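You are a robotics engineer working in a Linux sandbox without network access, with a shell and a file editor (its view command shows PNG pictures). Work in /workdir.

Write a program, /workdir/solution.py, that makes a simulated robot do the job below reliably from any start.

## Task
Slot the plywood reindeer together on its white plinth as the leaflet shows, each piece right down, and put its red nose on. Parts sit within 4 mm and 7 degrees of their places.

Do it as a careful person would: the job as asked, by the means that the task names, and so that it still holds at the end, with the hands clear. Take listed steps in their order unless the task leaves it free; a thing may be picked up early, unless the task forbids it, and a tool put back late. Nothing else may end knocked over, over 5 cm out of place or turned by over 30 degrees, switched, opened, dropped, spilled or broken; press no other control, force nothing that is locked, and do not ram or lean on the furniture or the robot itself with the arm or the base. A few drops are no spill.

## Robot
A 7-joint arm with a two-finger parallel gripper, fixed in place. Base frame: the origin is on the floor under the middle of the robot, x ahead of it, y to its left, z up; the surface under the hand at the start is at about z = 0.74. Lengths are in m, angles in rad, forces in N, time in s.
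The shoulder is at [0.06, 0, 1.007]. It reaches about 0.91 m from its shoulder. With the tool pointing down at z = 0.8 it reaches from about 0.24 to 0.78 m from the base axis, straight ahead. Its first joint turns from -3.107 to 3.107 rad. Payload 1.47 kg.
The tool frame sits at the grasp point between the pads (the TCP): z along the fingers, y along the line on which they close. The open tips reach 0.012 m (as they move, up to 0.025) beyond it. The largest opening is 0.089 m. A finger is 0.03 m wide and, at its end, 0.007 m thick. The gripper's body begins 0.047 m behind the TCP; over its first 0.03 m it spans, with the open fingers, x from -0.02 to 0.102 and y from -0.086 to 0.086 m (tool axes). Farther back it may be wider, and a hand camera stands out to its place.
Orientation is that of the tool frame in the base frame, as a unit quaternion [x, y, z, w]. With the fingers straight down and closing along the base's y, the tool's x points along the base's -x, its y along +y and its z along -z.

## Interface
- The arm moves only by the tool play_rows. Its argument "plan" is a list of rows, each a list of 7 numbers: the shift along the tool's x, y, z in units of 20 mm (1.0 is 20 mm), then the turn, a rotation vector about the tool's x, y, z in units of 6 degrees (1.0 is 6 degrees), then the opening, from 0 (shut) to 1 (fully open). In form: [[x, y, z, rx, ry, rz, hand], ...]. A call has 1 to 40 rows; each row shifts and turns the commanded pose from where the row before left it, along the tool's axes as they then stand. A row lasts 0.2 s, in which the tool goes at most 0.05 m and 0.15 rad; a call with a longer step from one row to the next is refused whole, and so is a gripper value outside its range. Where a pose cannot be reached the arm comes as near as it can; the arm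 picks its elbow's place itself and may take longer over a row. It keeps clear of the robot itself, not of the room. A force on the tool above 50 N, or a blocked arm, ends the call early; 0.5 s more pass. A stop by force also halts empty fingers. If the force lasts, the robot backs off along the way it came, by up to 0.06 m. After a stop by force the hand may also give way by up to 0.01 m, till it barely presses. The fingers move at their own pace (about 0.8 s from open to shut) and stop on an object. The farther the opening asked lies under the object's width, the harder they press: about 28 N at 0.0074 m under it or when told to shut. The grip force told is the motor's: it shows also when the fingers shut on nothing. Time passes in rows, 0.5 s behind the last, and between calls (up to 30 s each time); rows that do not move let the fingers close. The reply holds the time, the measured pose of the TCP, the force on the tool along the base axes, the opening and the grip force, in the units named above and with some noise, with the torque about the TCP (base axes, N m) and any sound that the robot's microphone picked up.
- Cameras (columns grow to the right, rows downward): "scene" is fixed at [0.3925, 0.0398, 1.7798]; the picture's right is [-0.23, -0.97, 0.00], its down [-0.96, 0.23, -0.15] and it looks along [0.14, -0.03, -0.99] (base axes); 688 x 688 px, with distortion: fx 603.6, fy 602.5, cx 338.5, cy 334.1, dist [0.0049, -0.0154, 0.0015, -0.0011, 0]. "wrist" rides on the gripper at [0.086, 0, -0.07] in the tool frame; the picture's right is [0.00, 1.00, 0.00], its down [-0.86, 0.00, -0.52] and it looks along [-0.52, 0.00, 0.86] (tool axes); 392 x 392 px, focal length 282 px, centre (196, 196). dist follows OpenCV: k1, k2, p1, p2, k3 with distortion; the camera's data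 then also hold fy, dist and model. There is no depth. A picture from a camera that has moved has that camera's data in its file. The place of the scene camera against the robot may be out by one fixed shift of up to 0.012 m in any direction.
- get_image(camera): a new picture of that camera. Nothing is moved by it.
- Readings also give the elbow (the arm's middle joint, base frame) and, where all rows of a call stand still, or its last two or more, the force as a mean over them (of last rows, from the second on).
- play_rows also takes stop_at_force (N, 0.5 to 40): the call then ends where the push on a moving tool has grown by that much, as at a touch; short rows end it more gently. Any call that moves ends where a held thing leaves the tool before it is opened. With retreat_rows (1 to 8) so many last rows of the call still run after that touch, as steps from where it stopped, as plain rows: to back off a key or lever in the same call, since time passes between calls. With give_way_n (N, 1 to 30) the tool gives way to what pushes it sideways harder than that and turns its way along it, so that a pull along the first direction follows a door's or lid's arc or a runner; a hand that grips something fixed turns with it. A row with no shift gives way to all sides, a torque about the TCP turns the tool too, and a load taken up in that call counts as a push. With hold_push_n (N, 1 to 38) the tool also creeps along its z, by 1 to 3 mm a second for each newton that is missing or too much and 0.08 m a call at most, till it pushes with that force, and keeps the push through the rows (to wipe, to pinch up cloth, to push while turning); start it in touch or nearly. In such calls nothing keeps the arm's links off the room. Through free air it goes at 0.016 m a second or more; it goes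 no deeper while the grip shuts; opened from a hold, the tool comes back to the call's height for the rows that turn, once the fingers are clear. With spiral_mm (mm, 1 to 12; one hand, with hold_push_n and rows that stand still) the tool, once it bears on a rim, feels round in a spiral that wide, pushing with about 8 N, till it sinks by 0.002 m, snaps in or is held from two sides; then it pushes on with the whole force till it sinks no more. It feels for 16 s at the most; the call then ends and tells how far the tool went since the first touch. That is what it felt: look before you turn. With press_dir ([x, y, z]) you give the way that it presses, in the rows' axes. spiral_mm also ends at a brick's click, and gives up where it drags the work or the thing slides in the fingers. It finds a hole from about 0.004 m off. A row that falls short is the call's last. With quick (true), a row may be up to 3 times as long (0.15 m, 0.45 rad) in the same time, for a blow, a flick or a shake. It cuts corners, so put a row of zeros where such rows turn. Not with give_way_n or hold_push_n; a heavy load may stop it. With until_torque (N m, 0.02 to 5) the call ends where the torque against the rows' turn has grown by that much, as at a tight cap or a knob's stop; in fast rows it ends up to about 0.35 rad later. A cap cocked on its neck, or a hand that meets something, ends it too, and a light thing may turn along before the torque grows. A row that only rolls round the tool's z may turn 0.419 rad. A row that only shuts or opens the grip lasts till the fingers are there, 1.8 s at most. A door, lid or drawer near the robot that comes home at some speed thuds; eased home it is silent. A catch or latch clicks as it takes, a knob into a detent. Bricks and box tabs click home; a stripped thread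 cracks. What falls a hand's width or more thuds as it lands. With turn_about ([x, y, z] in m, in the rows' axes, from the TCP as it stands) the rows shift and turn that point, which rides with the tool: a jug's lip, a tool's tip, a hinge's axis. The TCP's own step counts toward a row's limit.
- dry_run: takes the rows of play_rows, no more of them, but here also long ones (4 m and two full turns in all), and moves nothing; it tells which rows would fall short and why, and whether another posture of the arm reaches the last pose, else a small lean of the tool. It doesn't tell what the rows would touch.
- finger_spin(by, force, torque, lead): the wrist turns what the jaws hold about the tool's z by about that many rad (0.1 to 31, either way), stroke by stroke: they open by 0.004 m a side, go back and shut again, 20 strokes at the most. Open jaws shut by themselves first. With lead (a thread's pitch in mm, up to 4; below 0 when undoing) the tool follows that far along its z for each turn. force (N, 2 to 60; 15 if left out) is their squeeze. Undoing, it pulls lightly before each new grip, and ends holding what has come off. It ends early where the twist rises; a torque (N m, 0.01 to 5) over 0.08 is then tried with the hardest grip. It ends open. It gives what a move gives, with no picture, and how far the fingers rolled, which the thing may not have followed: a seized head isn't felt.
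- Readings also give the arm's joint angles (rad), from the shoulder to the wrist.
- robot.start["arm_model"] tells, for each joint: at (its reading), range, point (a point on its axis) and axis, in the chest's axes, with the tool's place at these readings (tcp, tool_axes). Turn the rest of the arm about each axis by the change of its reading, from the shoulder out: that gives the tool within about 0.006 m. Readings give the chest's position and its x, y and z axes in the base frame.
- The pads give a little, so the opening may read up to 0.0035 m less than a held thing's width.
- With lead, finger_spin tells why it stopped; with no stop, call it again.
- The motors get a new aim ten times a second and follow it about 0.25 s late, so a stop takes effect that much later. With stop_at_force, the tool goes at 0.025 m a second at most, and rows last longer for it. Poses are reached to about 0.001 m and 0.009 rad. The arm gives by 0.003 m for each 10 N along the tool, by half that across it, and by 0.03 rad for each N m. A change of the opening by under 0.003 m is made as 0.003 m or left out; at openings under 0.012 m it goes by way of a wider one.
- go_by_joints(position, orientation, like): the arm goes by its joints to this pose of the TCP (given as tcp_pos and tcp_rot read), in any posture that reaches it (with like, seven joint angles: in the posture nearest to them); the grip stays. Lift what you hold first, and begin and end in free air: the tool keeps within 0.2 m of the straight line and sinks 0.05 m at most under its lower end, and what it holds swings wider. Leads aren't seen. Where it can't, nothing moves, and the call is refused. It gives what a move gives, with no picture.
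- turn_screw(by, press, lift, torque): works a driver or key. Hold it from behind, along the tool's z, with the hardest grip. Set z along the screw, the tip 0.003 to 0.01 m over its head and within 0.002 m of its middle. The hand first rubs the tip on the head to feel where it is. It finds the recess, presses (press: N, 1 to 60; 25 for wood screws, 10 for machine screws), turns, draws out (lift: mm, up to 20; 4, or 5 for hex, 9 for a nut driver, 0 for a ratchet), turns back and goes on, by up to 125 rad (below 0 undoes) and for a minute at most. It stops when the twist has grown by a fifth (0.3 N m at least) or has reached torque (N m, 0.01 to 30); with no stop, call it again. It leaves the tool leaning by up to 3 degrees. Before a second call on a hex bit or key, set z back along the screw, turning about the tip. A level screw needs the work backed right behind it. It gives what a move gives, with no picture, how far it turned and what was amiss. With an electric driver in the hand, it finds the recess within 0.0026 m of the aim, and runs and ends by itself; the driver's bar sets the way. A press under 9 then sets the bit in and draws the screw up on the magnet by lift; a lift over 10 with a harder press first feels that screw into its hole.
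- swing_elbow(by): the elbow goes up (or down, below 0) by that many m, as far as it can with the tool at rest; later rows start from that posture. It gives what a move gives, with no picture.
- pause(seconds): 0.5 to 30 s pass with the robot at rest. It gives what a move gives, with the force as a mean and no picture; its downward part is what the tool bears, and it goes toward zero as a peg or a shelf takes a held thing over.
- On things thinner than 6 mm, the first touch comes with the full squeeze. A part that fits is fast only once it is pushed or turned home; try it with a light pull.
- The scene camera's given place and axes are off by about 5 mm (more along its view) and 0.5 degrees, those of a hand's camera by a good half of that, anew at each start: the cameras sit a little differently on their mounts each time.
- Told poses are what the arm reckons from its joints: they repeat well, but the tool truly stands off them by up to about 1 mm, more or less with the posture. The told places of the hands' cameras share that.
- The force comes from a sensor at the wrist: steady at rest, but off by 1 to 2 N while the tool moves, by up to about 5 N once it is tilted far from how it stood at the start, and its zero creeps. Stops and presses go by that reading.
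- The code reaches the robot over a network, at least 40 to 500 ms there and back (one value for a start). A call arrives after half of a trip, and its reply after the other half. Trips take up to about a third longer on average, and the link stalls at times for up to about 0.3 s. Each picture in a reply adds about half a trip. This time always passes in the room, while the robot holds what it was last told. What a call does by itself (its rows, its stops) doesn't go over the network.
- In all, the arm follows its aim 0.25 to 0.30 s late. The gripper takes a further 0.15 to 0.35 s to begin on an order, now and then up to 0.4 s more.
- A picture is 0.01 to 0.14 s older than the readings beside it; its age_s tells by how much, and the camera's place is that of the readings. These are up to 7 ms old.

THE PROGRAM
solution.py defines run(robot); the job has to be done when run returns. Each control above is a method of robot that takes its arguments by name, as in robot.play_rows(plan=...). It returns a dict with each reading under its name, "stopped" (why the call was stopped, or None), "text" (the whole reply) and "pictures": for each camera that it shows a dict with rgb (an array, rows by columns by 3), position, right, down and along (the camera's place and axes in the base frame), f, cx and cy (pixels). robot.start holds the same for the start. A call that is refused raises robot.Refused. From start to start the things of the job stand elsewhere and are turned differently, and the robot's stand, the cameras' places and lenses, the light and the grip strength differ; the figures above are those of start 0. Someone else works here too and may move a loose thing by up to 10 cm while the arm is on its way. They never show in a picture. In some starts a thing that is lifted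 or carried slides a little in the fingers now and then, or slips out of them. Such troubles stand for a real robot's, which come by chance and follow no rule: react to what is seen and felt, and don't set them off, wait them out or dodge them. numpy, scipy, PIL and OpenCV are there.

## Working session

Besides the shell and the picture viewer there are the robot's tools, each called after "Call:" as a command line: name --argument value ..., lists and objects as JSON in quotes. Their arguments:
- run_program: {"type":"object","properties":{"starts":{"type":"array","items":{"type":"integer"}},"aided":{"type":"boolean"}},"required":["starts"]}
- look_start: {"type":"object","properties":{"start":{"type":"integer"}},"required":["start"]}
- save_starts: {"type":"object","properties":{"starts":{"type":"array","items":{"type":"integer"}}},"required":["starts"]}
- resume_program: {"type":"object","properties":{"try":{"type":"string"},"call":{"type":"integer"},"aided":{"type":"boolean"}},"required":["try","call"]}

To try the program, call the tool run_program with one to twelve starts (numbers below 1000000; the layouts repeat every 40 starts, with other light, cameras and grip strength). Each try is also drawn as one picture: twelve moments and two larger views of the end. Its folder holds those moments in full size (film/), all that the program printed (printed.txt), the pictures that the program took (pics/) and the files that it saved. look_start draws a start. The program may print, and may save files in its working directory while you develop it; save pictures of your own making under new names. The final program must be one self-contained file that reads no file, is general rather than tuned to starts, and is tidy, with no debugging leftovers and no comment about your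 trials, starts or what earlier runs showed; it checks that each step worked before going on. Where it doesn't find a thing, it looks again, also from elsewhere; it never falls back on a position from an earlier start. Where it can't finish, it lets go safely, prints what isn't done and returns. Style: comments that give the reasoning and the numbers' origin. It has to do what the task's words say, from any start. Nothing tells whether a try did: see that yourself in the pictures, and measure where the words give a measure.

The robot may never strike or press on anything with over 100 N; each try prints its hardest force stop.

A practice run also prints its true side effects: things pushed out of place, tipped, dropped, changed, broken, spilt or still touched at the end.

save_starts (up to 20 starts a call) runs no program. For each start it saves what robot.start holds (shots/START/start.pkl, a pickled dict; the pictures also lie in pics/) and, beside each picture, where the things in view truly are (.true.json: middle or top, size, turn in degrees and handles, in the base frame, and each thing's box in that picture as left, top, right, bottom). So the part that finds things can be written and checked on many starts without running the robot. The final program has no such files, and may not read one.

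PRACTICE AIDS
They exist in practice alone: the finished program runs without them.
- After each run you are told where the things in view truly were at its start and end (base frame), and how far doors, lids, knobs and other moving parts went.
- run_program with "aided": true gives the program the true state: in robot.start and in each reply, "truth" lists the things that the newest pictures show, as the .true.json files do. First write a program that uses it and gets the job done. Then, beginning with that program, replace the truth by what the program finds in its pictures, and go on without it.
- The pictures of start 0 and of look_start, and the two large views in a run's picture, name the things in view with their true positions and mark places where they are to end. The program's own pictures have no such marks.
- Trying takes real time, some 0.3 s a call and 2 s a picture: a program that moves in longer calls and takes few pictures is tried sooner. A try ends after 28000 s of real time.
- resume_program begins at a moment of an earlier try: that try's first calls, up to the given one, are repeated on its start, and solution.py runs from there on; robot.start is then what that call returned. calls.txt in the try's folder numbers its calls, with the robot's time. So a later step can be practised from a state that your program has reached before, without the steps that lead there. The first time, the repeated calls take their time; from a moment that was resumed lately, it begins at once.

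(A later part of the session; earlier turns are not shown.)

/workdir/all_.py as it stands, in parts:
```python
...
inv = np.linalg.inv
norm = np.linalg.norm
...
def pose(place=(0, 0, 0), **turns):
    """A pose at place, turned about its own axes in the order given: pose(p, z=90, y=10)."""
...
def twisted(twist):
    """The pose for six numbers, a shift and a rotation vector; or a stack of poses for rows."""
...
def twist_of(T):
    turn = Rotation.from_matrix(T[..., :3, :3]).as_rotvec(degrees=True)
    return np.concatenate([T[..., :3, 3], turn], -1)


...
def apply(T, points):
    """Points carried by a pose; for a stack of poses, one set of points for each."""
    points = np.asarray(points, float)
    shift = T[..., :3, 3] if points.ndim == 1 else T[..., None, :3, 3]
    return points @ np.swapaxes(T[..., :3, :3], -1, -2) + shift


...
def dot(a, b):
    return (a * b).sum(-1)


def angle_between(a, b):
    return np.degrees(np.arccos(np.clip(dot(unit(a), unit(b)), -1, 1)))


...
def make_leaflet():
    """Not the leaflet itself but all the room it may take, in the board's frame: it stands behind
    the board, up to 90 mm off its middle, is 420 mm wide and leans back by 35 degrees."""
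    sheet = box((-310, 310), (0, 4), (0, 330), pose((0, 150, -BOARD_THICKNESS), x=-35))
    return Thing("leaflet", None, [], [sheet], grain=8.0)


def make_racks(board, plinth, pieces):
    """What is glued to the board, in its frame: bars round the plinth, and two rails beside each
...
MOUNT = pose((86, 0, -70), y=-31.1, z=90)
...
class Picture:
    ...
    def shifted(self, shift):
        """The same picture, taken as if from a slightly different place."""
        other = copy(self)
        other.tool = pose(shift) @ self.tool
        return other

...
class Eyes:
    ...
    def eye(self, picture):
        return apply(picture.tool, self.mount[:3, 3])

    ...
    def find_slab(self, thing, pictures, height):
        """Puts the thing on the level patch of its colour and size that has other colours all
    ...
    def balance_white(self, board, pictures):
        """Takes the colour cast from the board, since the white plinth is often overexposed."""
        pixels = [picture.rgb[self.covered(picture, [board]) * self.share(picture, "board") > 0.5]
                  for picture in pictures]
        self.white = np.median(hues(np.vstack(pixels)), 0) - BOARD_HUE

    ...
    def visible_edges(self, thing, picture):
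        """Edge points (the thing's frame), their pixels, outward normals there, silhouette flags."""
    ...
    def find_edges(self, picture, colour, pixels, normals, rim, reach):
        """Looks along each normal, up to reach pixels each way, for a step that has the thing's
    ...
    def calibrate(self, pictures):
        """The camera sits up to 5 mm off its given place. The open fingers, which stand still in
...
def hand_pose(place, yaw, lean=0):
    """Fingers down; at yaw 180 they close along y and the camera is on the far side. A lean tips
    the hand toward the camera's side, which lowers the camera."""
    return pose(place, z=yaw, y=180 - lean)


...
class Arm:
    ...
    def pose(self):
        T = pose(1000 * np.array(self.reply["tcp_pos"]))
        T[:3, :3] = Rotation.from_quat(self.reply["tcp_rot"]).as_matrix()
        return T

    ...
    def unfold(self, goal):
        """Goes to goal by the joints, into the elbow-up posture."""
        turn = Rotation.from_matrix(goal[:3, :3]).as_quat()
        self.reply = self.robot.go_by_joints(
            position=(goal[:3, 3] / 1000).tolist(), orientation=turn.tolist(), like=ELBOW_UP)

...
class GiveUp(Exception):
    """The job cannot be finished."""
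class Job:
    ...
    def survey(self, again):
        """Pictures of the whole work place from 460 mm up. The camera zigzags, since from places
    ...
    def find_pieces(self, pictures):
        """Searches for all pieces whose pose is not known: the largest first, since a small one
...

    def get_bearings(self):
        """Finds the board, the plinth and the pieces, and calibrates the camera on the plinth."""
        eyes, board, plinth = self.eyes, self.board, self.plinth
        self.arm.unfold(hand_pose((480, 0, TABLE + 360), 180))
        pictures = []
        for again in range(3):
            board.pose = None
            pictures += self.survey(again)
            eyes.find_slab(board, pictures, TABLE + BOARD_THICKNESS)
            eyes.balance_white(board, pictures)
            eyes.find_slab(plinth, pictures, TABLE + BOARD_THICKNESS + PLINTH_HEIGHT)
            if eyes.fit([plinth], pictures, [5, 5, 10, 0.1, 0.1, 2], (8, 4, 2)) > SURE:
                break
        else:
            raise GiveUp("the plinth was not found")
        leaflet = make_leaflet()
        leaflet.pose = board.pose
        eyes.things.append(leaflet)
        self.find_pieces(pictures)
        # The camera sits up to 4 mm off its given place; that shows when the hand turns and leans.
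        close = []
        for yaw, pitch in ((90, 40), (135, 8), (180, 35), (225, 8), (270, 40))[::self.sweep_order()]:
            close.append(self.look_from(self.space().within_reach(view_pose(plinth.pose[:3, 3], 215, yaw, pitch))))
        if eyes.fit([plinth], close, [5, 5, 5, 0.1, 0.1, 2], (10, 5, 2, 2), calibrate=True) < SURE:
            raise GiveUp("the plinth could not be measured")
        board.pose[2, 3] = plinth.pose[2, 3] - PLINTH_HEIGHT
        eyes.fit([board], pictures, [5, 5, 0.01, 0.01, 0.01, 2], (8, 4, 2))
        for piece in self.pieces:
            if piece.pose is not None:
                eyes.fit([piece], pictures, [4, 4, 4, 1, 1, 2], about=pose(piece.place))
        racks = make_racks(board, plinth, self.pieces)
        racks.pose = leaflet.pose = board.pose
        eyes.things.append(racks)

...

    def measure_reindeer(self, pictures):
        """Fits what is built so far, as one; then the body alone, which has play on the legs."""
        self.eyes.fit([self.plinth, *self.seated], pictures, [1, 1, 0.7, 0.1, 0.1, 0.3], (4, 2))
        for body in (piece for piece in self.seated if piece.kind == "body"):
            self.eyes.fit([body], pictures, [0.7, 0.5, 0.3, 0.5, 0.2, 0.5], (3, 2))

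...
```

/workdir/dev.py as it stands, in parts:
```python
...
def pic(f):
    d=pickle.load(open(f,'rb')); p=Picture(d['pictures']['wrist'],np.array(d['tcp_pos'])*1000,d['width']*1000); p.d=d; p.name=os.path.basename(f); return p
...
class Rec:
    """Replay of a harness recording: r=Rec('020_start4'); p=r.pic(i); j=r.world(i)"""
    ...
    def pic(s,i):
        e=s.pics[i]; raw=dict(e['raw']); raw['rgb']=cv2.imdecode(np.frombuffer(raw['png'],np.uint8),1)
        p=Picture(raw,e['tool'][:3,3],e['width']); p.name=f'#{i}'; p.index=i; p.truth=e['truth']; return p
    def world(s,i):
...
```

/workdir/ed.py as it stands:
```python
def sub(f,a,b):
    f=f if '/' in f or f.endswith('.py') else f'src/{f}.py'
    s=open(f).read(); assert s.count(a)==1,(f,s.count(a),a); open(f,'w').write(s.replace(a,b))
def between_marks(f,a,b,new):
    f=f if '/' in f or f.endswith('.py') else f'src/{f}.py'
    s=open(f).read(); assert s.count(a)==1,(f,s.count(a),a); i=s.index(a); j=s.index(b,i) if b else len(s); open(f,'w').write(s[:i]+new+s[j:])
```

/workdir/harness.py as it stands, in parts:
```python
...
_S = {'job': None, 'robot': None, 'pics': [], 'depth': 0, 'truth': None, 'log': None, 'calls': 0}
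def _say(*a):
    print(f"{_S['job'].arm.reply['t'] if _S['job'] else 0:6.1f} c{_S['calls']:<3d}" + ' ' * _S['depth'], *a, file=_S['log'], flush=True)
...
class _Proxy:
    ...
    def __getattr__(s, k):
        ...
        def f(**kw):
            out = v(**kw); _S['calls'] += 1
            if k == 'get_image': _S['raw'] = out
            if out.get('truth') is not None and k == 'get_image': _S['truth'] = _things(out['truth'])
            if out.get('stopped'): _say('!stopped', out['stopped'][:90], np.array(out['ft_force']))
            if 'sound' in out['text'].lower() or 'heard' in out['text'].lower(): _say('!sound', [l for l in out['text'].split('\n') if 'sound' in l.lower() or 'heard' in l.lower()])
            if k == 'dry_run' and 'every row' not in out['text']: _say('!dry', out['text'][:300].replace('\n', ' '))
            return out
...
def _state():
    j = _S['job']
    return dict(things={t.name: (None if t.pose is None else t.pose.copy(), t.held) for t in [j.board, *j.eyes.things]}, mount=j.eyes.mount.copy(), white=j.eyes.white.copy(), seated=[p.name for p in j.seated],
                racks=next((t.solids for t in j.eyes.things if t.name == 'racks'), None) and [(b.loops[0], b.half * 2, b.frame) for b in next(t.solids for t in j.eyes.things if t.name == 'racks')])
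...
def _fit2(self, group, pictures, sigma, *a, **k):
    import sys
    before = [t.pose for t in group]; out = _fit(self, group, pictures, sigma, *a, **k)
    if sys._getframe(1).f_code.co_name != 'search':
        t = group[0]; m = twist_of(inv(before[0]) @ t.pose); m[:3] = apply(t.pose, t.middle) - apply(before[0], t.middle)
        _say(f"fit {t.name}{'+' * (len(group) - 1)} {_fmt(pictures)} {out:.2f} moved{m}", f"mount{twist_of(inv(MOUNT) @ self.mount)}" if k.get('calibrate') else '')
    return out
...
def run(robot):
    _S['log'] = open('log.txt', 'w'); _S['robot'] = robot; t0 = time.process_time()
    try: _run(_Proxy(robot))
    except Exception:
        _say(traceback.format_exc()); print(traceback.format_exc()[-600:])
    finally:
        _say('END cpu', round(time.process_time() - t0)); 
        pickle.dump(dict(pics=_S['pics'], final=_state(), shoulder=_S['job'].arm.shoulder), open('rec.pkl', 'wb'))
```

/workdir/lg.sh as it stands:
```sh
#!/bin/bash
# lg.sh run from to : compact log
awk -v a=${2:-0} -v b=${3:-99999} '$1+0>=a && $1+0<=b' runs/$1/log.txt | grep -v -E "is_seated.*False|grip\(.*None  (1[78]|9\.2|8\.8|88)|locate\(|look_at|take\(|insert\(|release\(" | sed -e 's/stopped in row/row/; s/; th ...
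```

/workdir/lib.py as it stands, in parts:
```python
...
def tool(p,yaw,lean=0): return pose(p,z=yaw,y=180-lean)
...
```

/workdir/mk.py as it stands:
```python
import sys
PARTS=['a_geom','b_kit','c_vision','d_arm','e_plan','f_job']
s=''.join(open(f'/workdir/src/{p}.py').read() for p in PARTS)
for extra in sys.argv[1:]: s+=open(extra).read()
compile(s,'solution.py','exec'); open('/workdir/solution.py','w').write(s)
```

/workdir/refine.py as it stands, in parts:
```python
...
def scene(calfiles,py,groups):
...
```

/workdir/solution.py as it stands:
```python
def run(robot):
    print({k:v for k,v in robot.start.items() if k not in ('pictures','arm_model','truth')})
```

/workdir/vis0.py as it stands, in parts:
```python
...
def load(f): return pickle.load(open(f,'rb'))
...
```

```bash
cd /workdir && python3 - <<'E'
from ed import *
between_marks('f_job','    def get_bearings(self):','    def measure_reindeer','''    def get_bearings(self):
        """Calibrates the camera, and finds the board, the plinth and the pieces."""
        eyes, board, plinth = self.eyes, self.board, self.plinth
        self.arm.unfold(hand_pose((480, 0, TABLE + 360), 180))
        pictures = []
        for again in range(3):
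            board.pose = None
            pictures += self.survey(again)
            calibrated = eyes.calibrate(pictures) > SURE
            eyes.find_slab(board, pictures, TABLE + BOARD_THICKNESS)
            eyes.balance_white(board, pictures)
            eyes.find_slab(plinth, pictures, TABLE + BOARD_THICKNESS + PLINTH_HEIGHT)
            if eyes.fit([plinth], pictures, [5, 5, 10, 0.03, 0.03, 2], (8, 4, 2)) > SURE and calibrated:
                break
        else:
            raise GiveUp("the plinth was not found")
        board.pose[2, 3] = plinth.pose[2, 3] - PLINTH_HEIGHT
        eyes.fit([board], pictures, [5, 5, 0.01, 0.01, 0.01, 2], (8, 4, 2))
        leaflet = make_leaflet()
        leaflet.pose = board.pose
        eyes.things.append(leaflet)
        self.find_pieces(pictures)
        racks = make_racks(board, plinth, self.pieces)
        racks.pose = board.pose
        eyes.things.append(racks)

''')
sub('harness.py',"            if k == 'get_image': _S['raw'] = out\n","            if k == 'get_image': _S['raw'] = out\n            if k in ('play_rows', 'go_by_joints', 'swing_elbow'): _S.setdefault('joints', []).append([_S['calls'], out['t'], *out['joint angles'], *out['tcp_pos'], *out['elbow']])\n            if any('out of reach' in x for x in out): _say('!short', [out[x] for x in out if 'out of reach' in x][0][:150])\n")
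sub('harness.py',"final=_state(),","final=_state(), joints=np.array(_S.get('joints', [])),")
sub('harness.py',''', f"mount{twist_of(inv(MOUNT) @ self.mount)}" if k.get('calibrate') else '')''',")")
E
python3 mk.py harness.py
python3 - <<'E'
import cv2,glob,numpy as np
ims=[]
for s in range(30):
    f=glob.glob(f'/workdir/shots/{s}/pics/*scene.png')
    if f: ims.append(cv2.resize(cv2.imread(f[0]),(200,200),interpolation=cv2.INTER_AREA))
W=np.vstack([np.hstack(ims[i:i+6]) for i in range(0,len(ims)//6*6,6)]); cv2.imwrite('/workdir/m.png',W); print(W.shape)
E
```

```text
(1000, 1200, 3)
```

View /workdir/m.png

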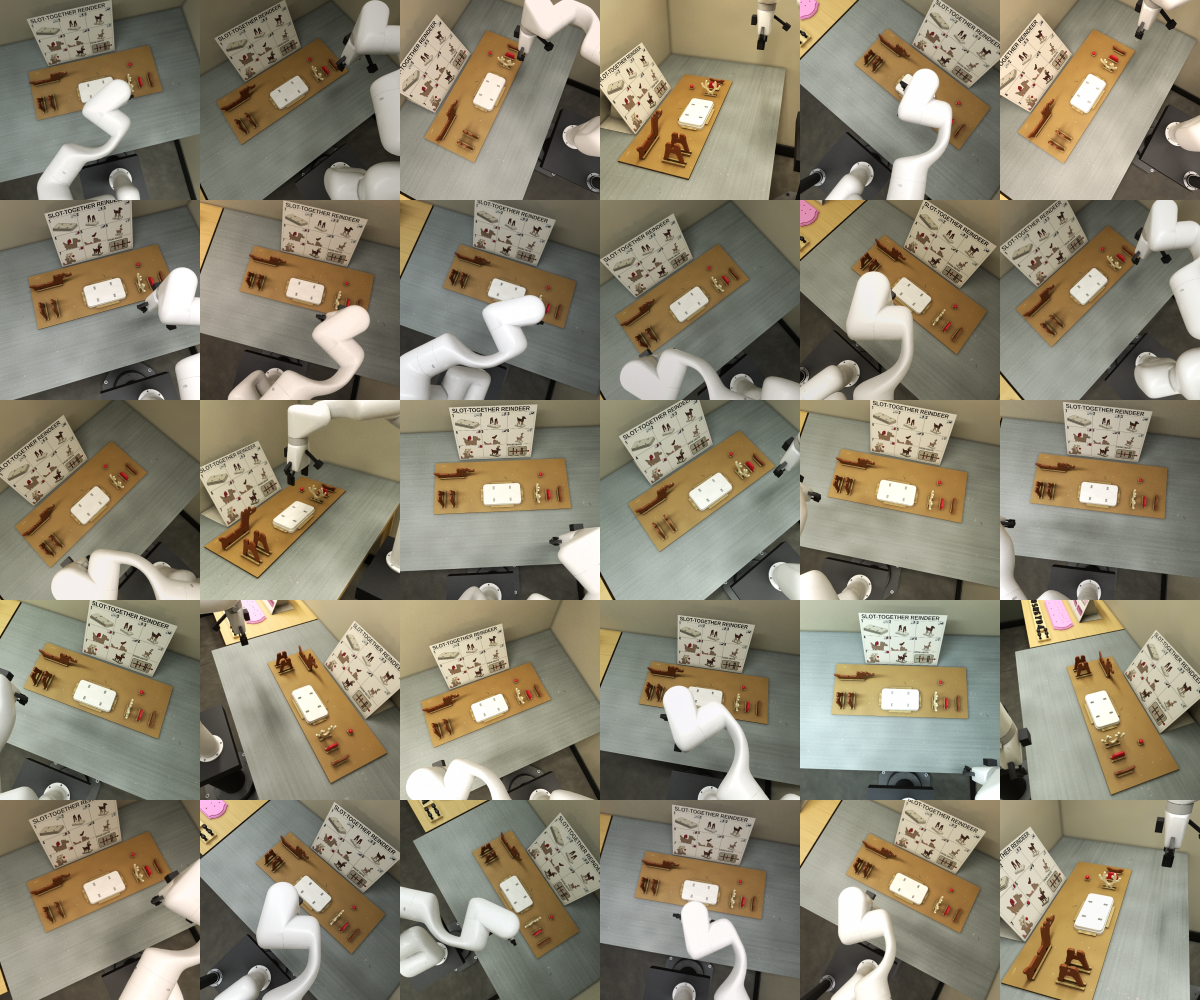

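Call:
run_program --starts '[21,3]' --aided true

```text
start 21: the program ran to its end; ended at 651 s after 351 calls; force stops 0; side effects: none; picture: runs/023_start21/film.png
truly, at the start (base frame, m): pair of reindeer legs middle [0.567, 0.435, 0.8], turned -90.0 degrees; pair of reindeer legs middle [0.567, 0.375, 0.8], turned -90.0 degrees; reindeer body middle [0.697, 0.362, 0.812], turned -90.0 degrees; reindeer saddle middle [0.567, -0.145, 0.772], turned -90.0 degrees; reindeer ears middle [0.567, -0.21, 0.764], turned -90.0 degrees; reindeer antlers middle [0.567, -0.08, 0.794], turned -90.0 degrees; reindeer nose middle [0.687, -0.115, 0.766], turned -90.0 degrees; reindeer plinth middle [0.582, 0.11, 0.762], turned -90.0 degrees; reindeer work board middle [0.637, 0.11, 0.752], turned -90.0 degrees
truly, at the end (base frame, m): pair of reindeer legs middle [0.583, 0.066, 0.814], turned -90.0 degrees; pair of reindeer legs middle [0.582, 0.156, 0.814], turned -90.0 degrees; reindeer body middle [0.583, 0.088, 0.884], turned -90.0 degrees; reindeer saddle middle [0.583, 0.119, 0.865], turned -90.0 degrees; reindeer ears middle [0.584, 0.051, 0.94], turned 90.0 degrees; reindeer antlers middle [0.584, 0.027, 0.967], turned -90.0 degrees; reindeer nose middle [0.584, -0.012, 0.934], turned -139.0 degrees; reindeer plinth middle [0.583, 0.111, 0.762], turned -90.0 degrees; reindeer work board middle [0.637, 0.11, 0.752], turned -90.0 degrees; reindeer leaflet middle [0.892, 0.11, 0.873], turned -90.0 degrees
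front legs: it does not go into its slot
front legs: it does not go into its slot

start 3: the program ran to its end; ended at 200 s after 114 calls; force stops 0; side effects: none; picture: runs/023_start3/film.png
truly, at the start (base frame, m): pair of reindeer legs middle [0.617, 0.385, 0.8], turned -90.0 degrees; pair of reindeer legs middle [0.617, 0.325, 0.8], turned -90.0 degrees; reindeer body middle [0.747, 0.312, 0.812], turned -90.0 degrees; reindeer saddle middle [0.617, -0.195, 0.772], turned -90.0 degrees; reindeer ears middle [0.617, -0.26, 0.764], turned -90.0 degrees; reindeer antlers middle [0.617, -0.13, 0.794], turned -90.0 degrees; reindeer nose middle [0.737, -0.165, 0.766], turned -90.0 degrees; reindeer plinth middle [0.632, 0.06, 0.762], turned -90.0 degrees
truly, at the end (base frame, m): pair of reindeer legs middle [0.633, 0.105, 0.814], turned -90.0 degrees; pair of reindeer legs middle [0.633, 0.015, 0.814], turned -90.0 degrees; reindeer body middle [0.747, 0.312, 0.812], turned -90.0 degrees; reindeer saddle middle [0.617, -0.195, 0.772], turned -90.0 degrees; reindeer ears middle [0.617, -0.26, 0.764], turned -90.0 degrees; reindeer antlers middle [0.617, -0.13, 0.794], turned -90.0 degrees; reindeer nose middle [0.737, -0.165, 0.766], turned -90.0 degrees; reindeer plinth middle [0.633, 0.06, 0.762], turned -90.0 degrees; reindeer work board middle [0.687, 0.06, 0.752], turned -90.0 degrees; reindeer leaflet middle [0.948, 0.068, 0.873], turned -89.0 degrees
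front legs: stopped in row 11: the held thing left the tool; the commanded pose is now the measured one
body: the arm fell short of its goal
body: the arm fell short of its goal
body: the arm fell short of its goal
body: the arm fell short of its goal
body: the arm fell short of its goal
body: the arm fell short of its goal
body: the arm fell short of its goal
body: the arm fell short of its goal
           ~^^^^^^^^^^^^^^^
  File "solution.py", line 1487, in free_hand
    arm.straight(arm.pose @ pose((0, 0, -STANDOFF / 2)), 10)
    ~~~~~~~~~~~~^^^^^^^^^^^^^^^^^^^^^^^^^^^^^^^^^^^^^^^^^^^^
  File "solution.py", line 877, in straight
    return self.follow(between(self.pose, goal, step), touch)
           ~~~~~~~~~~~^^^^^^^^^^^^^^^^^^^^^^^^^^^^^^^^^^^^^^^
  File "solution.py", line 1599, in _follow2
    out = _follow(self, path, touch, *a, **k)
  File "solution.py", line 873, in follow
    raise Setback("the arm fell short of its goal")
<run_path>.Setback: the arm fell short of its goal
```

```bash
cd /workdir && ./lg.sh 023_start21 0 90 180 | head -60; python3 - <<'E'
import pickle,numpy as np
np.set_printoptions(precision=2,suppress=True,linewidth=170)
J=pickle.load(open('runs/023_start3/rec.pkl','rb'))['joints']
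for r in J[:75]: print(int(r[0]),r[1],r[2:9],r[9:12],r[12:15])
E
```

```text
 0.0 c0 get_bearings()
 3.5 c1 survey(0)
 17.5 c13 survey -> [#0 #1 #2 #3 #4 #5] 
 17.5 c13 fit fingers [#0] 0.99 moved[-2.3 -0.7 3.5 0.1 0. -0.1]
 17.5 c13 fit plinth [#0 #1 #2 #3 #4 #5] 0.97 moved[ 1.2 -0.7 -2.8 -0. -0. -0.2]
 17.5 c13 fit board [#0 #1 #2 #3 #4 #5] 0.97 moved[ 2.1 -0. 0. -0. 0. -0.2]
 17.5 c13 find_pieces([#0 #1 #2 #3 #4 #5])
 17.5 c13 search(body, [#0 #1 #2 #3 #4 #5]) -> 0.79 (1.9s) body: [697.1 360.7 810.1] yaw-89.9 tilt0.4 err[ 0.1 -1.3 -1.9] T:yaw-90.0 tilt0
 17.5 c13 search(front legs, [#0 #1 #2 #3 #4 #5]) -> 0.87 (1.4s) front legs: [566.9 434.5 798. ] yaw180.0 tilt0.2 err[-0.1 -0.5 -2. ] T:yaw-90.0 tilt0
 17.5 c13 search(hind legs, [#0 #1 #2 #3 #4 #5]) -> 0.79 (1.4s) hind legs: [566.8 374.2 799.2] yaw-0.2 tilt0.1 err[-0.2 -0.8 -0.8] T:yaw-90.0 tilt0
 17.5 c13 search(antlers, [#0 #1 #2 #3 #4 #5]) -> 0.64 (1.6s) antlers: [565.4 -79.9 797.7] yaw-0.2 tilt0.2 err[-1.6 0.1 3.7] T:yaw-90.0 tilt0
 17.5 c13 search(saddle, [#0 #1 #2 #3 #4 #5]) -> 0.81 (1.5s) saddle: [ 566. -145.9 770.9] yaw-0.6 tilt0.1 err[-1. -0.9 -1.1] T:yaw-90.0 tilt0
 17.5 c13 search(ears, [#0 #1 #2 #3 #4 #5]) -> 0.83 (1.3s) ears: [ 565.9 -210.1 763. ] yaw179.7 tilt2.9 err[-1.1 -0.1 -1. ] T:yaw-90.0 tilt0
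 17.5 c13 search(nose, [#0 #1 #2 #3 #4 #5]) -> 1.00 nose: [ 686.2 -116.2 765.1] yaw-41.7 tilt0.0 err[-0.8 -1.2 -0.9] T:yaw-90.0 tilt0
 40.0 c17 fit front legs [#6 #7] 0.90 moved[-0.6 0.3 0.6 -0.5 -0.5 0. ]
 40.0 c17 locate -> None front legs: [566.3 434.9 798.7] yaw-180.0 tilt0.8 err[-0.7 -0.1 -1.3] T:yaw-90.0 tilt0
 40.0 c18 choose(front legs) -> <SEAT grip(w9 c0 tip[ 0. 0. 45.] z[ 0. 0. -10.]) to [581.1 64.3 830. ] spin-6 lean0> 
 47.1 c21 fit front legs [#8] 0.97 moved[ 0.2 -0.7 -0.2 0. 0.1 -0.3]
 52.3 c23 guarded False off [-0.4 0. 0.2] [-0.3 0.1 0.3]
 55.6 c26 fit front legs [#9] 0.87 moved[ 0.1 -0.1 -0.2 0.5 -0.7 -0.1]
 55.6 c26 fit front legs [#9] 0.78 moved[-0.3 0. -0.6 0.4 -1.1 -0.1]
 55.6 c26 measure_in_hand(front legs, #9) -> 0.87 [ 0.3 0.2 69.6 0.1 -179.3 0.7] front legs*: [566.1 434.5 823.6] yaw179.6 tilt1.4 err[-0.9 -1.5 -1.4] T:yaw-90.0 tilt0
 62.0 c28 fit front legs [#10] 0.83 moved[-0. -0. -0.2 -0.1 -0.6 0. ]
 62.0 c28 fit front legs [#10] 0.73 moved[-0.6 0. -0.6 -0.1 -1.2 0. ]
 62.0 c28 measure_in_hand(front legs, #10) -> 0.83 [ 0.4 0.2 69.4 0.1 -178.8 0.6] front legs*: [581.8 63.3 839.4] yaw179.7 tilt0.2 err[-1.2 -0.7 0.4] T:yaw-90.0 tilt1
 62.0 c28 fit plinth [#10] 0.82 moved[-0.5 0.2 2.2 -0. 0.1 0.3]
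 63.7 c29 guarded False off [0.3 0.7 0.1] [-0.1 0.1 0.2]
 63.7 c30 !stopped row 5: the force on the tool changed by as much as was asked [-0.6 0.1 -0.1]
 65.2 c30 guarded True off [-0.5 0.4 11.7] [-0.6 0.1 -0.1]
 67.0 c32 fit front legs [#11] 0.92 moved[-0.1 0. -0.5 -0.1 -0.4 0. ]
 67.0 c32 fit front legs [#11] 0.79 moved[-0.3 0. -0.5 -0.1 -0.7 0. ]
 67.0 c32 measure_in_hand(front legs, #11) -> 0.92 [ 0.4 0.1 68.9 0. -178.3 0.3] front legs*: [581. 64.3 841. ] yaw-179.7 tilt0.6 err[-2. -0.7 0. ] T:yaw-90.0 tilt2
 67.0 c32 fit plinth [#11] 0.96 moved[0.7 0.5 1.1 0. 0. 0. ]
 68.8 c33 guarded False off [-0. -0.5 0.6] [0.1 0.1 0. ]
 68.8 c34 !stopped row 4: the force on the tool changed by as much as was asked [-0.7 0. 0.2]
 70.2 c34 guarded True off [-0.1 -0.3 14.3] [-0.7 0. 0.2]
 71.8 c36 fit front legs [#12] 0.92 moved[ 0. -0. -0.4 -0. -0.5 0. ]
 71.8 c36 fit front legs [#12] 0.80 moved[-0.3 0. -0.4 -0.1 -0.6 -0. ]
 71.8 c36 measure_in_hand(front legs, #12) -> 0.92 [ 0.6 0.1 68.5 0. -177.8 0.3] front legs*: [581.8 65.1 842.3] yaw179.8 tilt0.7 err[-2.2 -0.9 1.3] T:yaw-90.0 tilt2
 71.8 c36 fit plinth [#12] 0.96 moved[ 0.5 0.1 0.6 0. 0. -0.1]
 73.8 c37 guarded False off [ 0.1 -0.4 0.1] [ 0.1 0.4 -0.1]
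 73.8 c38 !stopped row 4: the force on the tool changed by as much as was asked [-0.4 0.6 0.5]
 75.1 c38 guarded True off [ 0.3 -0.1 14.7] [-0.4 0.6 0.5]
 76.7 c40 fit front legs [#13] 0.93 moved[ 0.2 -0. -0.1 0. -0.7 -0. ]
 76.7 c40 fit front legs [#13] 0.80 moved[-0.2 0. -0.4 -0.1 -0.5 -0. ]
 76.7 c40 measure_in_hand(front legs, #13) -> 0.93 [ 0.9 0.1 68.4 0. -177.1 0.3] front legs*: [581.5 64.3 842.3] yaw-179.7 tilt1.0 err[-1.5 -0.7 1.3] T:yaw-90.0 tilt2
 76.7 c40 fit plinth [#13] 0.95 moved[-0.2 0.2 -0.2 0. 0. -0.1]
 78.7 c41 guarded False off [ 0.1 -0. -0.4] [-0.1 0. -0.2]
 78.7 c42 !stopped row 3: the force on the tool changed by as much as was asked [-0.2 -0.3 0.6]
 79.9 c42 guarded True off [ 0.3 -0.9 15.5] [-0.2 -0.3 0.6]
 81.5 c44 fit front legs [#14] 0.90 moved[ 0.2 0. -0.2 -0. -0.4 -0. ]
 81.5 c44 fit front legs [#14] 0.81 moved[ 0.2 -0. -0.1 0.1 -0.1 -0. ]
 81.5 c44 measure_in_hand(front legs, #14) -> 0.90 [ 1.1 0.1 68.1 0.1 -176.8 0.3] front legs*: [581.9 66.5 842.2] yaw179.8 tilt0.2 err[-2.1 -0.5 1.2] T:yaw-90.0 tilt3
 81.5 c44 fit plinth [#14] 0.95 moved[-0. -0.1 0.1 0. 0. -0.1]
 83.4 c45 guarded False off [-0.4 0.1 -0.1] [-0.5 0.1 0.1]
 83.4 c46 !stopped row 4: the force on the tool changed by as much as was asked [-0.5 0.2 0.7]
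 84.8 c46 guarded True off [-0.1 0.1 15.4] [-0.5 0.2 0.7]
 86.4 c48 fit front legs [#15] 0.92 moved[ 0.1 -0. -0.2 -0. -0.4 0. ]
 86.4 c48 fit front legs [#15] 0.88 moved[ 0.2 -0. -0.2 -0. -0.2 0. ]
 86.4 c48 measure_in_hand(front legs, #15) -> 0.92 [ 1.3 0.1 67.9 0.1 -176.4 0.3] front legs*: [582.5 64.9 842.1] yaw179.7 tilt0.3 err[-1.5 -1.1 1.1] T:yaw-90.0 tilt3
1 3.3 [-0.01 -0.19  0.01  1.86  0.    1.47  0.  ] [0.48 0.   1.1 ] [0.06 0.   1.3 ]
2 6.3 [ 0.34  0.19  0.48  1.63 -0.56  1.01  1.01] [0.55 0.38 1.1 ] [0.15 0.06 1.29]
4 8.4 [ 0.31 -0.51  0.3   2.31 -0.2   0.88  0.71] [0.43 0.22 1.1 ] [-0.04 -0.01  1.29]
6 10.6 [ 0.22 -0.32 -0.04  2.2  -0.16  0.73  0.27] [0.55 0.08 1.1 ] [ 0.02 -0.01  1.3 ]
8 12.7 [ 0.14 -0.79 -0.3   2.51 -0.19  0.87 -0.05] [ 0.43 -0.07  1.09] [-0.11 -0.04  1.25]
10 14.7 [ 0.36 -0.22 -0.8   2.03  0.11  0.77 -0.53] [ 0.55 -0.23  1.1 ] [ 0.05 -0.05  1.3 ]
12 16.8 [ 0.35 -0.29 -1.15  1.95  0.15  0.94 -0.91] [ 0.43 -0.38  1.1 ] [ 0.02 -0.07  1.29]
14 32.8 [ 0.64  0.6  -0.17  1.42  0.18  1.04 -0.62] [0.62 0.33 0.91] [0.23 0.12 1.22]
16 38.1 [ 0.53  0.8  -0.37  1.17  0.68  1.39  1.1 ] [0.64 0.28 0.89] [0.28 0.11 1.18]
19 40.1 [ 0.53  0.8  -0.37  1.18  0.68  1.39  1.1 ] [0.64 0.28 0.89] [0.28 0.11 1.18]
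20 43.7 [ 0.76  0.7  -0.34  1.3   0.23  1.18  0.4 ] [0.62 0.32 0.89] [0.24 0.14 1.2 ]
22 45.1 [ 0.76  0.7  -0.34  1.3   0.23  1.18  0.4 ] [0.62 0.32 0.89] [0.24 0.14 1.2 ]
23 48.9 [ 0.77  0.78 -0.34  1.38  0.27  1.03  0.37] [0.62 0.32 0.82] [0.24 0.16 1.18]
24 50.1 [ 0.77  0.78 -0.34  1.38  0.27  1.03  0.37] [0.62 0.32 0.82] [0.24 0.16 1.18]
25 51.9 [ 0.78  0.75 -0.35  1.36  0.26  1.08  0.38] [0.62 0.33 0.85] [0.24 0.15 1.19]
27 55.0 [ 0.63  0.48 -0.45  1.68  0.23  1.03  0.1 ] [0.62 0.14 0.89] [0.22 0.09 1.24]
28 56.6 [ 0.63  0.46 -0.45  1.65  0.21  1.08  0.11] [0.62 0.14 0.91] [0.21 0.08 1.25]
29 59.4 [ 1.12  0.48 -0.47  1.25 -0.17  1.05  0.81] [0.59 0.43 1.1 ] [0.16 0.15 1.25]
30 61.2 [ 1.12  0.48 -0.47  1.25 -0.17  1.05  0.81] [0.59 0.43 1.1 ] [0.16 0.15 1.25]
32 63.4 [ 1.24 -0.26 -0.44  2.08 -0.59  0.97  1.04] [0.47 0.29 1.1 ] [ 0.07 -0.03  1.3 ]
34 65.5 [ 1.15 -0.2  -0.79  2.01 -0.44  0.79  0.56] [0.59 0.13 1.1 ] [ 0.09 -0.04  1.3 ]
36 67.6 [ 0.86 -0.85 -0.65  2.4  -0.73  1.01  0.52] [ 0.47 -0.01  1.1 ] [-0.04 -0.17  1.23]
38 69.7 [ 1.2  -0.64 -1.26  1.96 -0.69  0.89  0.14] [ 0.59 -0.17  1.1 ] [ 0.05 -0.17  1.25]
40 71.9 [ 0.85 -0.91 -1.17  1.99 -0.72  1.06 -0.18] [ 0.47 -0.32  1.09] [-0.05 -0.2   1.2 ]
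42 77.7 [ 2.56 -0.89 -1.96  1.61 -0.82  1.15 -0.29] [0.64 0.18 0.88] [ 0.29 -0.09  1.18]
44 82.2 [ 2.54 -0.78 -1.86  1.97 -1.32  1.14 -1.34] [0.59 0.2  0.86] [ 0.27 -0.08  1.21]
47 83.8 [ 2.54 -0.78 -1.86  1.97 -1.32  1.14 -1.34] [0.59 0.2  0.86] [ 0.27 -0.08  1.21]
48 88.0 [ 2.31 -1.1  -1.84  1.7  -0.8   1.04 -0.97] [0.64 0.14 0.84] [ 0.28 -0.16  1.13]
50 89.3 [ 2.31 -1.09 -1.84  1.71 -0.81  1.04 -0.97] [0.64 0.14 0.85] [ 0.28 -0.16  1.13]
51 92.2 [ 2.36 -1.14 -1.9   1.71 -0.85  0.97 -0.94] [0.64 0.15 0.81] [ 0.29 -0.16  1.11]
52 94.1 [ 2.36 -1.14 -1.9   1.71 -0.85  0.98 -0.94] [0.64 0.15 0.81] [ 0.29 -0.16  1.11]
53 95.9 [ 2.34 -1.11 -1.86  1.71 -0.83  1.01 -0.94] [0.64 0.15 0.83] [ 0.28 -0.16  1.12]
55 100.9 [ 2.87 -0.84 -2.24  1.5  -1.24  1.72 -0.72] [0.63 0.04 0.88] [ 0.3  -0.03  1.18]
57 102.5 [ 2.87 -0.85 -2.24  1.5  -1.25  1.71 -0.72] [0.63 0.04 0.87] [ 0.3  -0.03  1.18]
58 104.9 [ 2.87 -0.89 -2.25  1.51 -1.26  1.69 -0.7 ] [0.63 0.04 0.85] [ 0.31 -0.03  1.17]
59 105.9 [ 2.87 -0.89 -2.25  1.51 -1.26  1.69 -0.7 ] [0.63 0.04 0.85] [ 0.31 -0.03  1.17]
60 107.9 [ 2.93 -0.88 -2.22  1.44 -1.24  1.76 -0.72] [0.63 0.07 0.88] [ 0.31 -0.01  1.17]
61 109.7 [ 2.66 -0.79 -2.05  1.53 -1.04  1.55 -0.81] [0.63 0.07 0.9 ] [ 0.28 -0.06  1.2 ]
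62 110.9 [ 2.66 -0.79 -2.05  1.53 -1.04  1.55 -0.81] [0.63 0.07 0.9 ] [ 0.28 -0.06  1.2 ]
64 117.8 [ 2.48 -0.91 -2.3   1.16 -0.27  1.51  1.12] [ 0.66 -0.03  0.9 ] [ 0.28 -0.12  1.16]
66 122.2 [ 3.03 -1.11 -2.08  1.03 -0.49  1.34  1.71] [0.64 0.34 0.89] [0.34 0.01 1.11]
68 126.9 [ 3.06 -1.32 -1.55  1.13 -1.32  1.57  0.19] [0.62 0.38 0.9 ] [0.35 0.03 1.08]
73 129.5 [ 3.06 -1.32 -1.55  1.13 -1.32  1.57  0.2 ] [0.62 0.38 0.9 ] [0.35 0.03 1.08]
74 132.3 [ 3.03 -1.24 -1.65  1.33 -1.39  1.52  1.21] [0.6  0.39 0.89] [0.34 0.02 1.1 ]
76 133.7 [ 3.03 -1.24 -1.65  1.33 -1.4   1.52  1.21] [0.6  0.39 0.89] [0.34 0.02 1.1 ]
77 137.7 [ 3.04 -1.33 -1.73  1.33 -1.46  1.41  1.21] [0.61 0.39 0.82] [0.35 0.02 1.07]
78 138.9 [ 3.04 -1.33 -1.73  1.33 -1.46  1.41  1.21] [0.61 0.39 0.82] [0.35 0.02 1.07]
79 140.7 [ 3.04 -1.3  -1.71  1.32 -1.43  1.45  1.19] [0.61 0.38 0.84] [0.35 0.02 1.08]
81 145.5 [ 2.23 -1.27 -1.56  1.84 -1.42  1.38  0.94] [0.63 0.11 0.86] [ 0.27 -0.19  1.1 ]
83 147.1 [ 2.24 -1.29 -1.57  1.84 -1.45  1.38  0.95] [0.63 0.1  0.85] [ 0.27 -0.19  1.09]
84 148.8 [ 2.24 -1.3  -1.58  1.85 -1.46  1.37  0.95] [0.63 0.11 0.84] [ 0.28 -0.19  1.08]
85 150.6 [ 2.23 -1.28 -1.55  1.84 -1.42  1.39  0.93] [0.63 0.1  0.86] [ 0.27 -0.19  1.09]
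87 152.4 [ 2.24 -1.28 -1.57  1.85 -1.44  1.37  0.95] [0.63 0.1  0.85] [ 0.28 -0.19  1.09]
88 154.8 [ 2.24 -1.3  -1.61  1.85 -1.46  1.35  0.95] [0.63 0.11 0.83] [ 0.28 -0.19  1.08]
89 156.0 [ 2.24 -1.3  -1.61  1.85 -1.47  1.35  0.95] [0.63 0.1  0.83] [ 0.28 -0.19  1.08]
90 158.6 [ 2.2  -1.21 -1.46  1.85 -1.34  1.45  0.94] [0.61 0.1  0.91] [ 0.26 -0.19  1.11]
91 163.2 [ 2.82 -1.15 -1.7   1.31 -1.38  1.91 -0.66] [0.63 0.16 0.9 ] [ 0.33 -0.03  1.12]
92 165.0 [ 2.82 -1.15 -1.7   1.31 -1.38  1.91 -0.66] [0.63 0.16 0.9 ] [ 0.33 -0.03  1.12]
94 171.5 [ 2.37 -1.18 -1.61  1.42 -1.02  1.57  1.7 ] [0.65 0.08 0.91] [ 0.29 -0.15  1.12]
96 175.3 [ 2.49 -1.16 -1.67  1.52 -1.06  1.09  2.9 ] [0.69 0.22 0.93] [ 0.31 -0.12  1.12]
98 184.2 [ 3.06 -1.28 -1.54  1.23 -1.68  1.68 -0.93] [0.66 0.35 0.93] [0.34 0.03 1.09]
99 185.0 [ 3.05 -1.28 -1.54  1.24 -1.67  1.68 -0.94] [0.66 0.35 0.93] [0.34 0.03 1.09]
100 186.2 [ 3.06 -1.26 -1.53  1.24 -1.66  1.69 -0.94] [0.65 0.35 0.94] [0.34 0.03 1.1 ]
101 187.1 [ 3.06 -1.26 -1.53  1.23 -1.66  1.7  -0.96] [0.65 0.35 0.94] [0.34 0.03 1.1 ]
102 188.2 [ 3.06 -1.24 -1.52  1.23 -1.65  1.71 -0.96] [0.65 0.35 0.95] [0.34 0.03 1.1 ]
103 189.1 [ 3.06 -1.24 -1.53  1.23 -1.65  1.71 -0.98] [0.65 0.35 0.95] [0.34 0.03 1.1 ]
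104 190.1 [ 3.07 -1.23 -1.52  1.23 -1.64  1.72 -0.98] [0.65 0.35 0.96] [0.34 0.03 1.11]
105 190.9 [ 3.06 -1.23 -1.52  1.24 -1.64  1.72 -0.98] [0.65 0.35 0.96] [0.34 0.03 1.11]
106 191.9 [ 3.06 -1.21 -1.51  1.23 -1.63  1.73 -0.99] [0.65 0.35 0.97] [0.34 0.03 1.11]
107 192.8 [ 3.06 -1.19 -1.55  1.24 -1.6   1.7  -1.  ] [0.65 0.35 0.96] [0.34 0.03 1.12]
108 193.8 [ 3.06 -1.18 -1.54  1.23 -1.58  1.71 -1.  ] [0.64 0.35 0.97] [0.33 0.03 1.12]
109 194.6 [ 3.06 -1.18 -1.54  1.24 -1.59  1.71 -1.01] [0.64 0.35 0.97] [0.33 0.03 1.12]
110 195.6 [ 3.06 -1.16 -1.53  1.23 -1.58  1.72 -1.02] [0.64 0.35 0.98] [0.33 0.03 1.13]
111 196.5 [ 3.06 -1.17 -1.54  1.22 -1.58  1.72 -1.03] [0.64 0.35 0.98] [0.33 0.03 1.12]
112 197.9 [ 3.06 -1.14 -1.52  1.22 -1.56  1.74 -1.03] [0.64 0.35 1.  ] [0.33 0.03 1.13]
```

```bash
cd /workdir && python3 - <<'E'
import pickle,numpy as np
for s in range(30):
    d=pickle.load(open(f'shots/{s}/start.pkl','rb'))['pictures']['wrist']
    print(s,{k:(v if k!='rgb' else v.shape) for k,v in d.items() if k not in('position','right','down','along')})
E
ls *.py | tr '\n' ' '
```

```text
0 {'f': 281.5, 'cx': 196.0, 'cy': 196.0, 'age_s': 0.028, 'rgb': (392, 392, 3)}
1 {'f': 281.5, 'cx': 196.0, 'cy': 196.0, 'age_s': 0.035, 'rgb': (392, 392, 3)}
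2 {'f': 281.5, 'cx': 196.0, 'cy': 196.0, 'age_s': 0.053, 'rgb': (392, 392, 3)}
3 {'f': 281.5, 'cx': 196.0, 'cy': 196.0, 'age_s': 0.049, 'rgb': (392, 392, 3)}
4 {'f': 281.5, 'cx': 196.0, 'cy': 196.0, 'age_s': 0.034, 'rgb': (392, 392, 3)}
5 {'f': 281.5, 'cx': 196.0, 'cy': 196.0, 'age_s': 0.024, 'rgb': (392, 392, 3)}
6 {'f': 281.5, 'cx': 196.0, 'cy': 196.0, 'age_s': 0.019, 'rgb': (392, 392, 3)}
7 {'f': 281.5, 'cx': 196.0, 'cy': 196.0, 'age_s': 0.031, 'rgb': (392, 392, 3)}
8 {'f': 281.5, 'cx': 196.0, 'cy': 196.0, 'age_s': 0.048, 'rgb': (392, 392, 3)}
9 {'f': 281.5, 'cx': 196.0, 'cy': 196.0, 'age_s': 0.05, 'rgb': (392, 392, 3)}
10 {'f': 281.5, 'cx': 196.0, 'cy': 196.0, 'age_s': 0.034, 'rgb': (392, 392, 3)}
11 {'f': 281.5, 'cx': 196.0, 'cy': 196.0, 'age_s': 0.08, 'rgb': (392, 392, 3)}
12 {'f': 281.5, 'cx': 196.0, 'cy': 196.0, 'age_s': 0.04, 'rgb': (392, 392, 3)}
13 {'f': 281.5, 'cx': 196.0, 'cy': 196.0, 'age_s': 0.111, 'rgb': (392, 392, 3)}
14 {'f': 281.5, 'cx': 196.0, 'cy': 196.0, 'age_s': 0.085, 'rgb': (392, 392, 3)}
15 {'f': 281.5, 'cx': 196.0, 'cy': 196.0, 'age_s': 0.107, 'rgb': (392, 392, 3)}
16 {'f': 281.5, 'cx': 196.0, 'cy': 196.0, 'age_s': 0.108, 'rgb': (392, 392, 3)}
17 {'f': 281.5, 'cx': 196.0, 'cy': 196.0, 'age_s': 0.046, 'rgb': (392, 392, 3)}
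18 {'f': 281.5, 'cx': 196.0, 'cy': 196.0, 'age_s': 0.087, 'rgb': (392, 392, 3)}
19 {'f': 281.5, 'cx': 196.0, 'cy': 196.0, 'age_s': 0.043, 'rgb': (392, 392, 3)}
20 {'f': 281.5, 'cx': 196.0, 'cy': 196.0, 'age_s': 0.044, 'rgb': (392, 392, 3)}
21 {'f': 281.5, 'cx': 196.0, 'cy': 196.0, 'age_s': 0.031, 'rgb': (392, 392, 3)}
22 {'f': 281.5, 'cx': 196.0, 'cy': 196.0, 'age_s': 0.048, 'rgb': (392, 392, 3)}
23 {'f': 281.5, 'cx': 196.0, 'cy': 196.0, 'age_s': 0.109, 'rgb': (392, 392, 3)}
24 {'f': 281.5, 'cx': 196.0, 'cy': 196.0, 'age_s': 0.045, 'rgb': (392, 392, 3)}
25 {'f': 281.5, 'cx': 196.0, 'cy': 196.0, 'age_s': 0.043, 'rgb': (392, 392, 3)}
26 {'f': 281.5, 'cx': 196.0, 'cy': 196.0, 'age_s': 0.022, 'rgb': (392, 392, 3)}
27 {'f': 281.5, 'cx': 196.0, 'cy': 196.0, 'age_s': 0.047, 'rgb': (392, 392, 3)}
28 {'f': 281.5, 'cx': 196.0, 'cy': 196.0, 'age_s': 0.038, 'rgb': (392, 392, 3)}
29 {'f': 281.5, 'cx': 196.0, 'cy': 196.0, 'age_s': 0.019, 'rgb': (392, 392, 3)}
all_.py asm4.py dev.py diag.py ed.py ex1.py ex2.py ex3.py ex4.py ex5.py ex_asm.py fake.py harness.py lib.py mk.py mont.py refine.py show.py solution.py t1.py t10.py t11.py t12.py t13.py t14.py t15.py t16.py t17.py t18.py t2.py t2b.py t3.py t4.py t5.py t6.py t7.py t8.py t9.py tab.py v.py vis0.py 
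```

```bash
cd /workdir && cat > bundle.py <<'E'
from dev import *
from scipy.optimize import least_squares
def true_things(j,truth):
    """poses of rack pieces / plinth from the truth at the first picture"""
    pl=next(x for x in truth if 'plinth' in x['name']); c=np.array(pl['centre'])*1000
    return np.round(c[:2])
def run1(name,free_f=False,verbose=False):
    r=Rec(name); n=len(r.pics)
    tr=next(e['truth'] for e in r.pics if e['truth'] and any('plinth' in x['name'] for x in e['truth']))
    c=true_things(None,tr)
    j=r.world(6); E=j.eyes; E.calibrate([r.pic(i) for i in range(6)]); fm=E.mount.copy()
    nominal={'plinth':pose((*c,774.8),z=-90),'front legs':None,'hind legs':None,'body':pose((c[0]+115,c[1]+275,749),z=-90),
      'saddle':pose((c[0]-15,c[1]-255,749)),'ears':pose((c[0]-15,c[1]-320,749))}
    obs=[]; x=np.zeros(7+6*4)
    keys=['plinth','body','saddle','ears']
    idx=[i for i in range(n) if r.pics[i]['state']['things']['plinth'][0] is not None or i<6]
    # thin out near-duplicate views
    keep=[]
    for i in idx:
        T=r.pics[i]['tool']
        if all(norm(T[:3,3]-r.pics[k]['tool'][:3,3])>15 or angle_between(T[:3,0],r.pics[k]['tool'][:3,0])>10 for k in keep): keep.append(i)
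    P={i:r.pic(i) for i in keep}
    x=np.zeros(7+24+3*len(keep)); x[:6]=twist_of(inv(MOUNT)@fm)
    for it,reach in enumerate((6,3,2,2)):
        obs=[]
        for a,i in enumerate(keep):
            jj=r.world(max(i,7) if i<6 else i); e=jj.eyes; e.mount=MOUNT@twisted(x[:6]); p=P[i].shifted(x[31+3*a:34+3*a]); p.f=281.5*(1+x[6]/100)
            for k,key in enumerate(keys):
                t=jj.by[key]
                if key!='plinth' and (t.pose is None or t.held or norm(t.pose[:2,3]-nominal[key][:2,3])>6): continue
                t.pose=nominal[key]@twisted(x[7+6*k:13+6*k])
                pts,px,nn,rim=e.visible_edges(t,p)
                if len(pts)<10: continue
                off,w=e.find_edges(p,t.colour,px,nn,rim,reach)
                g=w>0.2
                obs.append((a,i,k,pts[g],(px+off[:,None]*nn)[g],nn[g],np.sqrt(w[g])))
        def res(x):
            M=MOUNT@twisted(x[:6]); out=[]
            Ts=[nominal[key]@twisted(x[7+6*k:13+6*k]) for k,key in enumerate(keys)]
            for a,i,k,pts,f,nn,w in obs:
                q=apply(inv(pose(x[31+3*a:34+3*a])@P[i].tool@M)@Ts[k],pts)
                out.append(w*dot(q[:,:2]/q[:,2:]*281.5*(1+x[6]/100)+P[i].centre-f,nn))
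            return np.concatenate(out)
        sig=np.r_[5,5,5,1,1,1,2 if free_f else 1e-3,np.tile([3,3,3,0.2,0.2,0.5],4),np.full(3*len(keep),0.5)]
        for _ in range(2):
            m=res(x); J=np.stack([(res(x+0.01*e_)-m)/0.01 for e_ in np.eye(len(x))],1); d=np.zeros(len(x))
            for wd in np.geomspace(reach,0.5,5):
                w=1/(1+((m+J@d)/wd)**2)**2; N=J.T@(w[:,None]*J)+np.diag(sig**-2.); d=-np.linalg.solve(N,J.T@(w*m)+x/sig**2)
            x=x+d
    m=res(x); sd=np.sqrt(np.diag(inv(N)))
    print(name,len(keep),'finger',twist_of(inv(MOUNT)@fm),'bundle',x[:7],'sd',sd[:7],'rms',np.median(abs(m)).round(2))
    print('    things',x[7:31].reshape(4,6)[:,:3].round(1).tolist(),'plinth rot',x[10:13],'shifts sd',x[31:].reshape(-1,3).std(0))
    if verbose:
        for a,i in enumerate(keep): print(i,r.pics[i]['tool'][:3,3],x[31+3*a:34+3*a])
    return x
if __name__=='__main__':
    for n in sys.argv[2:]: run1(n,sys.argv[1]=='f')
E
time python3 bundle.py n 023_start21 021_start21 023_start3 021_start0; python3 bundle.py f 023_start21 021_start0
```

```text
023_start21 70 finger [ 0.66 -0.11 -4.24 -0.01  0.09  0.13] bundle [ 0.84 -1.55 -2.96 -0.15  0.15  0.08 -0.  ] sd [0.16 0.23 0.23 0.02 0.02 0.02 0.  ] rms 0.23
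    things [[-0.6, 0.5, -0.6], [0.9, 0.3, -2.4], [-0.5, -0.1, -3.2], [-0.8, -0.3, -4.1]] plinth rot [-0.13  0.33  0.07] shifts sd [0.53 0.6  0.66]
021_start21 56 finger [ 0.66 -0.12 -4.24 -0.01  0.09  0.13] bundle [ 0.58 -2.31 -2.   -0.23  0.21  0.09 -0.  ] sd [0.19 0.28 0.28 0.03 0.03 0.03 0.  ] rms 0.23
    things [[0.5, 0.5, -2.4], [1.2, 0.4, -2.5], [-0.1, -0.9, -3.6], [-0.3, -0.7, -4.1]] plinth rot [-0.26  0.32 -0.17] shifts sd [0.66 0.48 0.58]
023_start3 31 finger [ 0.57  0.63  2.32 -0.04 -0.03 -0.06] bundle [ 0.72  0.62  3.16  0.03 -0.11 -0.04  0.  ] sd [0.2  0.28 0.26 0.03 0.03 0.03 0.  ] rms 0.13
    things [[-0.3, -0.2, 0.3], [-0.4, -0.3, 0.3], [-0.1, 0.5, -0.4], [-0.4, 0.5, -0.0]] plinth rot [0.03 0.08 0.01] shifts sd [0.25 0.21 0.26]
021_start0 60 finger [ 1.33 -0.55 -0.19 -0.02  0.02 -0.1 ] bundle [ 1.57 -0.85  0.99 -0.05 -0.06 -0.07  0.  ] sd [0.15 0.22 0.24 0.02 0.02 0.02 0.  ] rms 0.17
    things [[-0.2, 0.1, 0.5], [-0.2, 0.2, 0.1], [0.2, 0.2, 0.1], [0.2, -0.0, -0.0]] plinth rot [-0.05 -0.06 -0.14] shifts sd [0.37 0.2  0.28]
023_start21 70 finger [ 0.66 -0.11 -4.24 -0.01  0.09  0.13] bundle [ 0.83 -1.43 -2.71 -0.14  0.15  0.08 -0.12] sd [0.16 0.24 0.3  0.02 0.02 0.02 0.09] rms 0.23
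    things [[-0.6, 0.5, -0.5], [0.9, 0.3, -2.3], [-0.5, -0.1, -3.1], [-0.9, -0.3, -3.9]] plinth rot [-0.12  0.32  0.07] shifts sd [0.53 0.6  0.65]
021_start0 60 finger [ 1.33 -0.55 -0.19 -0.02  0.02 -0.1 ] bundle [ 1.59 -1.08  0.44 -0.07 -0.07 -0.07  0.29] sd [0.15 0.22 0.29 0.02 0.02 0.02 0.09] rms 0.17
    things [[-0.2, 0.1, 0.3], [-0.1, 0.2, -0.1], [0.3, 0.4, -0.1], [0.3, 0.1, -0.2]] plinth rot [-0.04 -0.06 -0.14] shifts sd [0.38 0.23 0.27]
real	0m53.050s
user	0m57.922s
sys	0m0.484s
```

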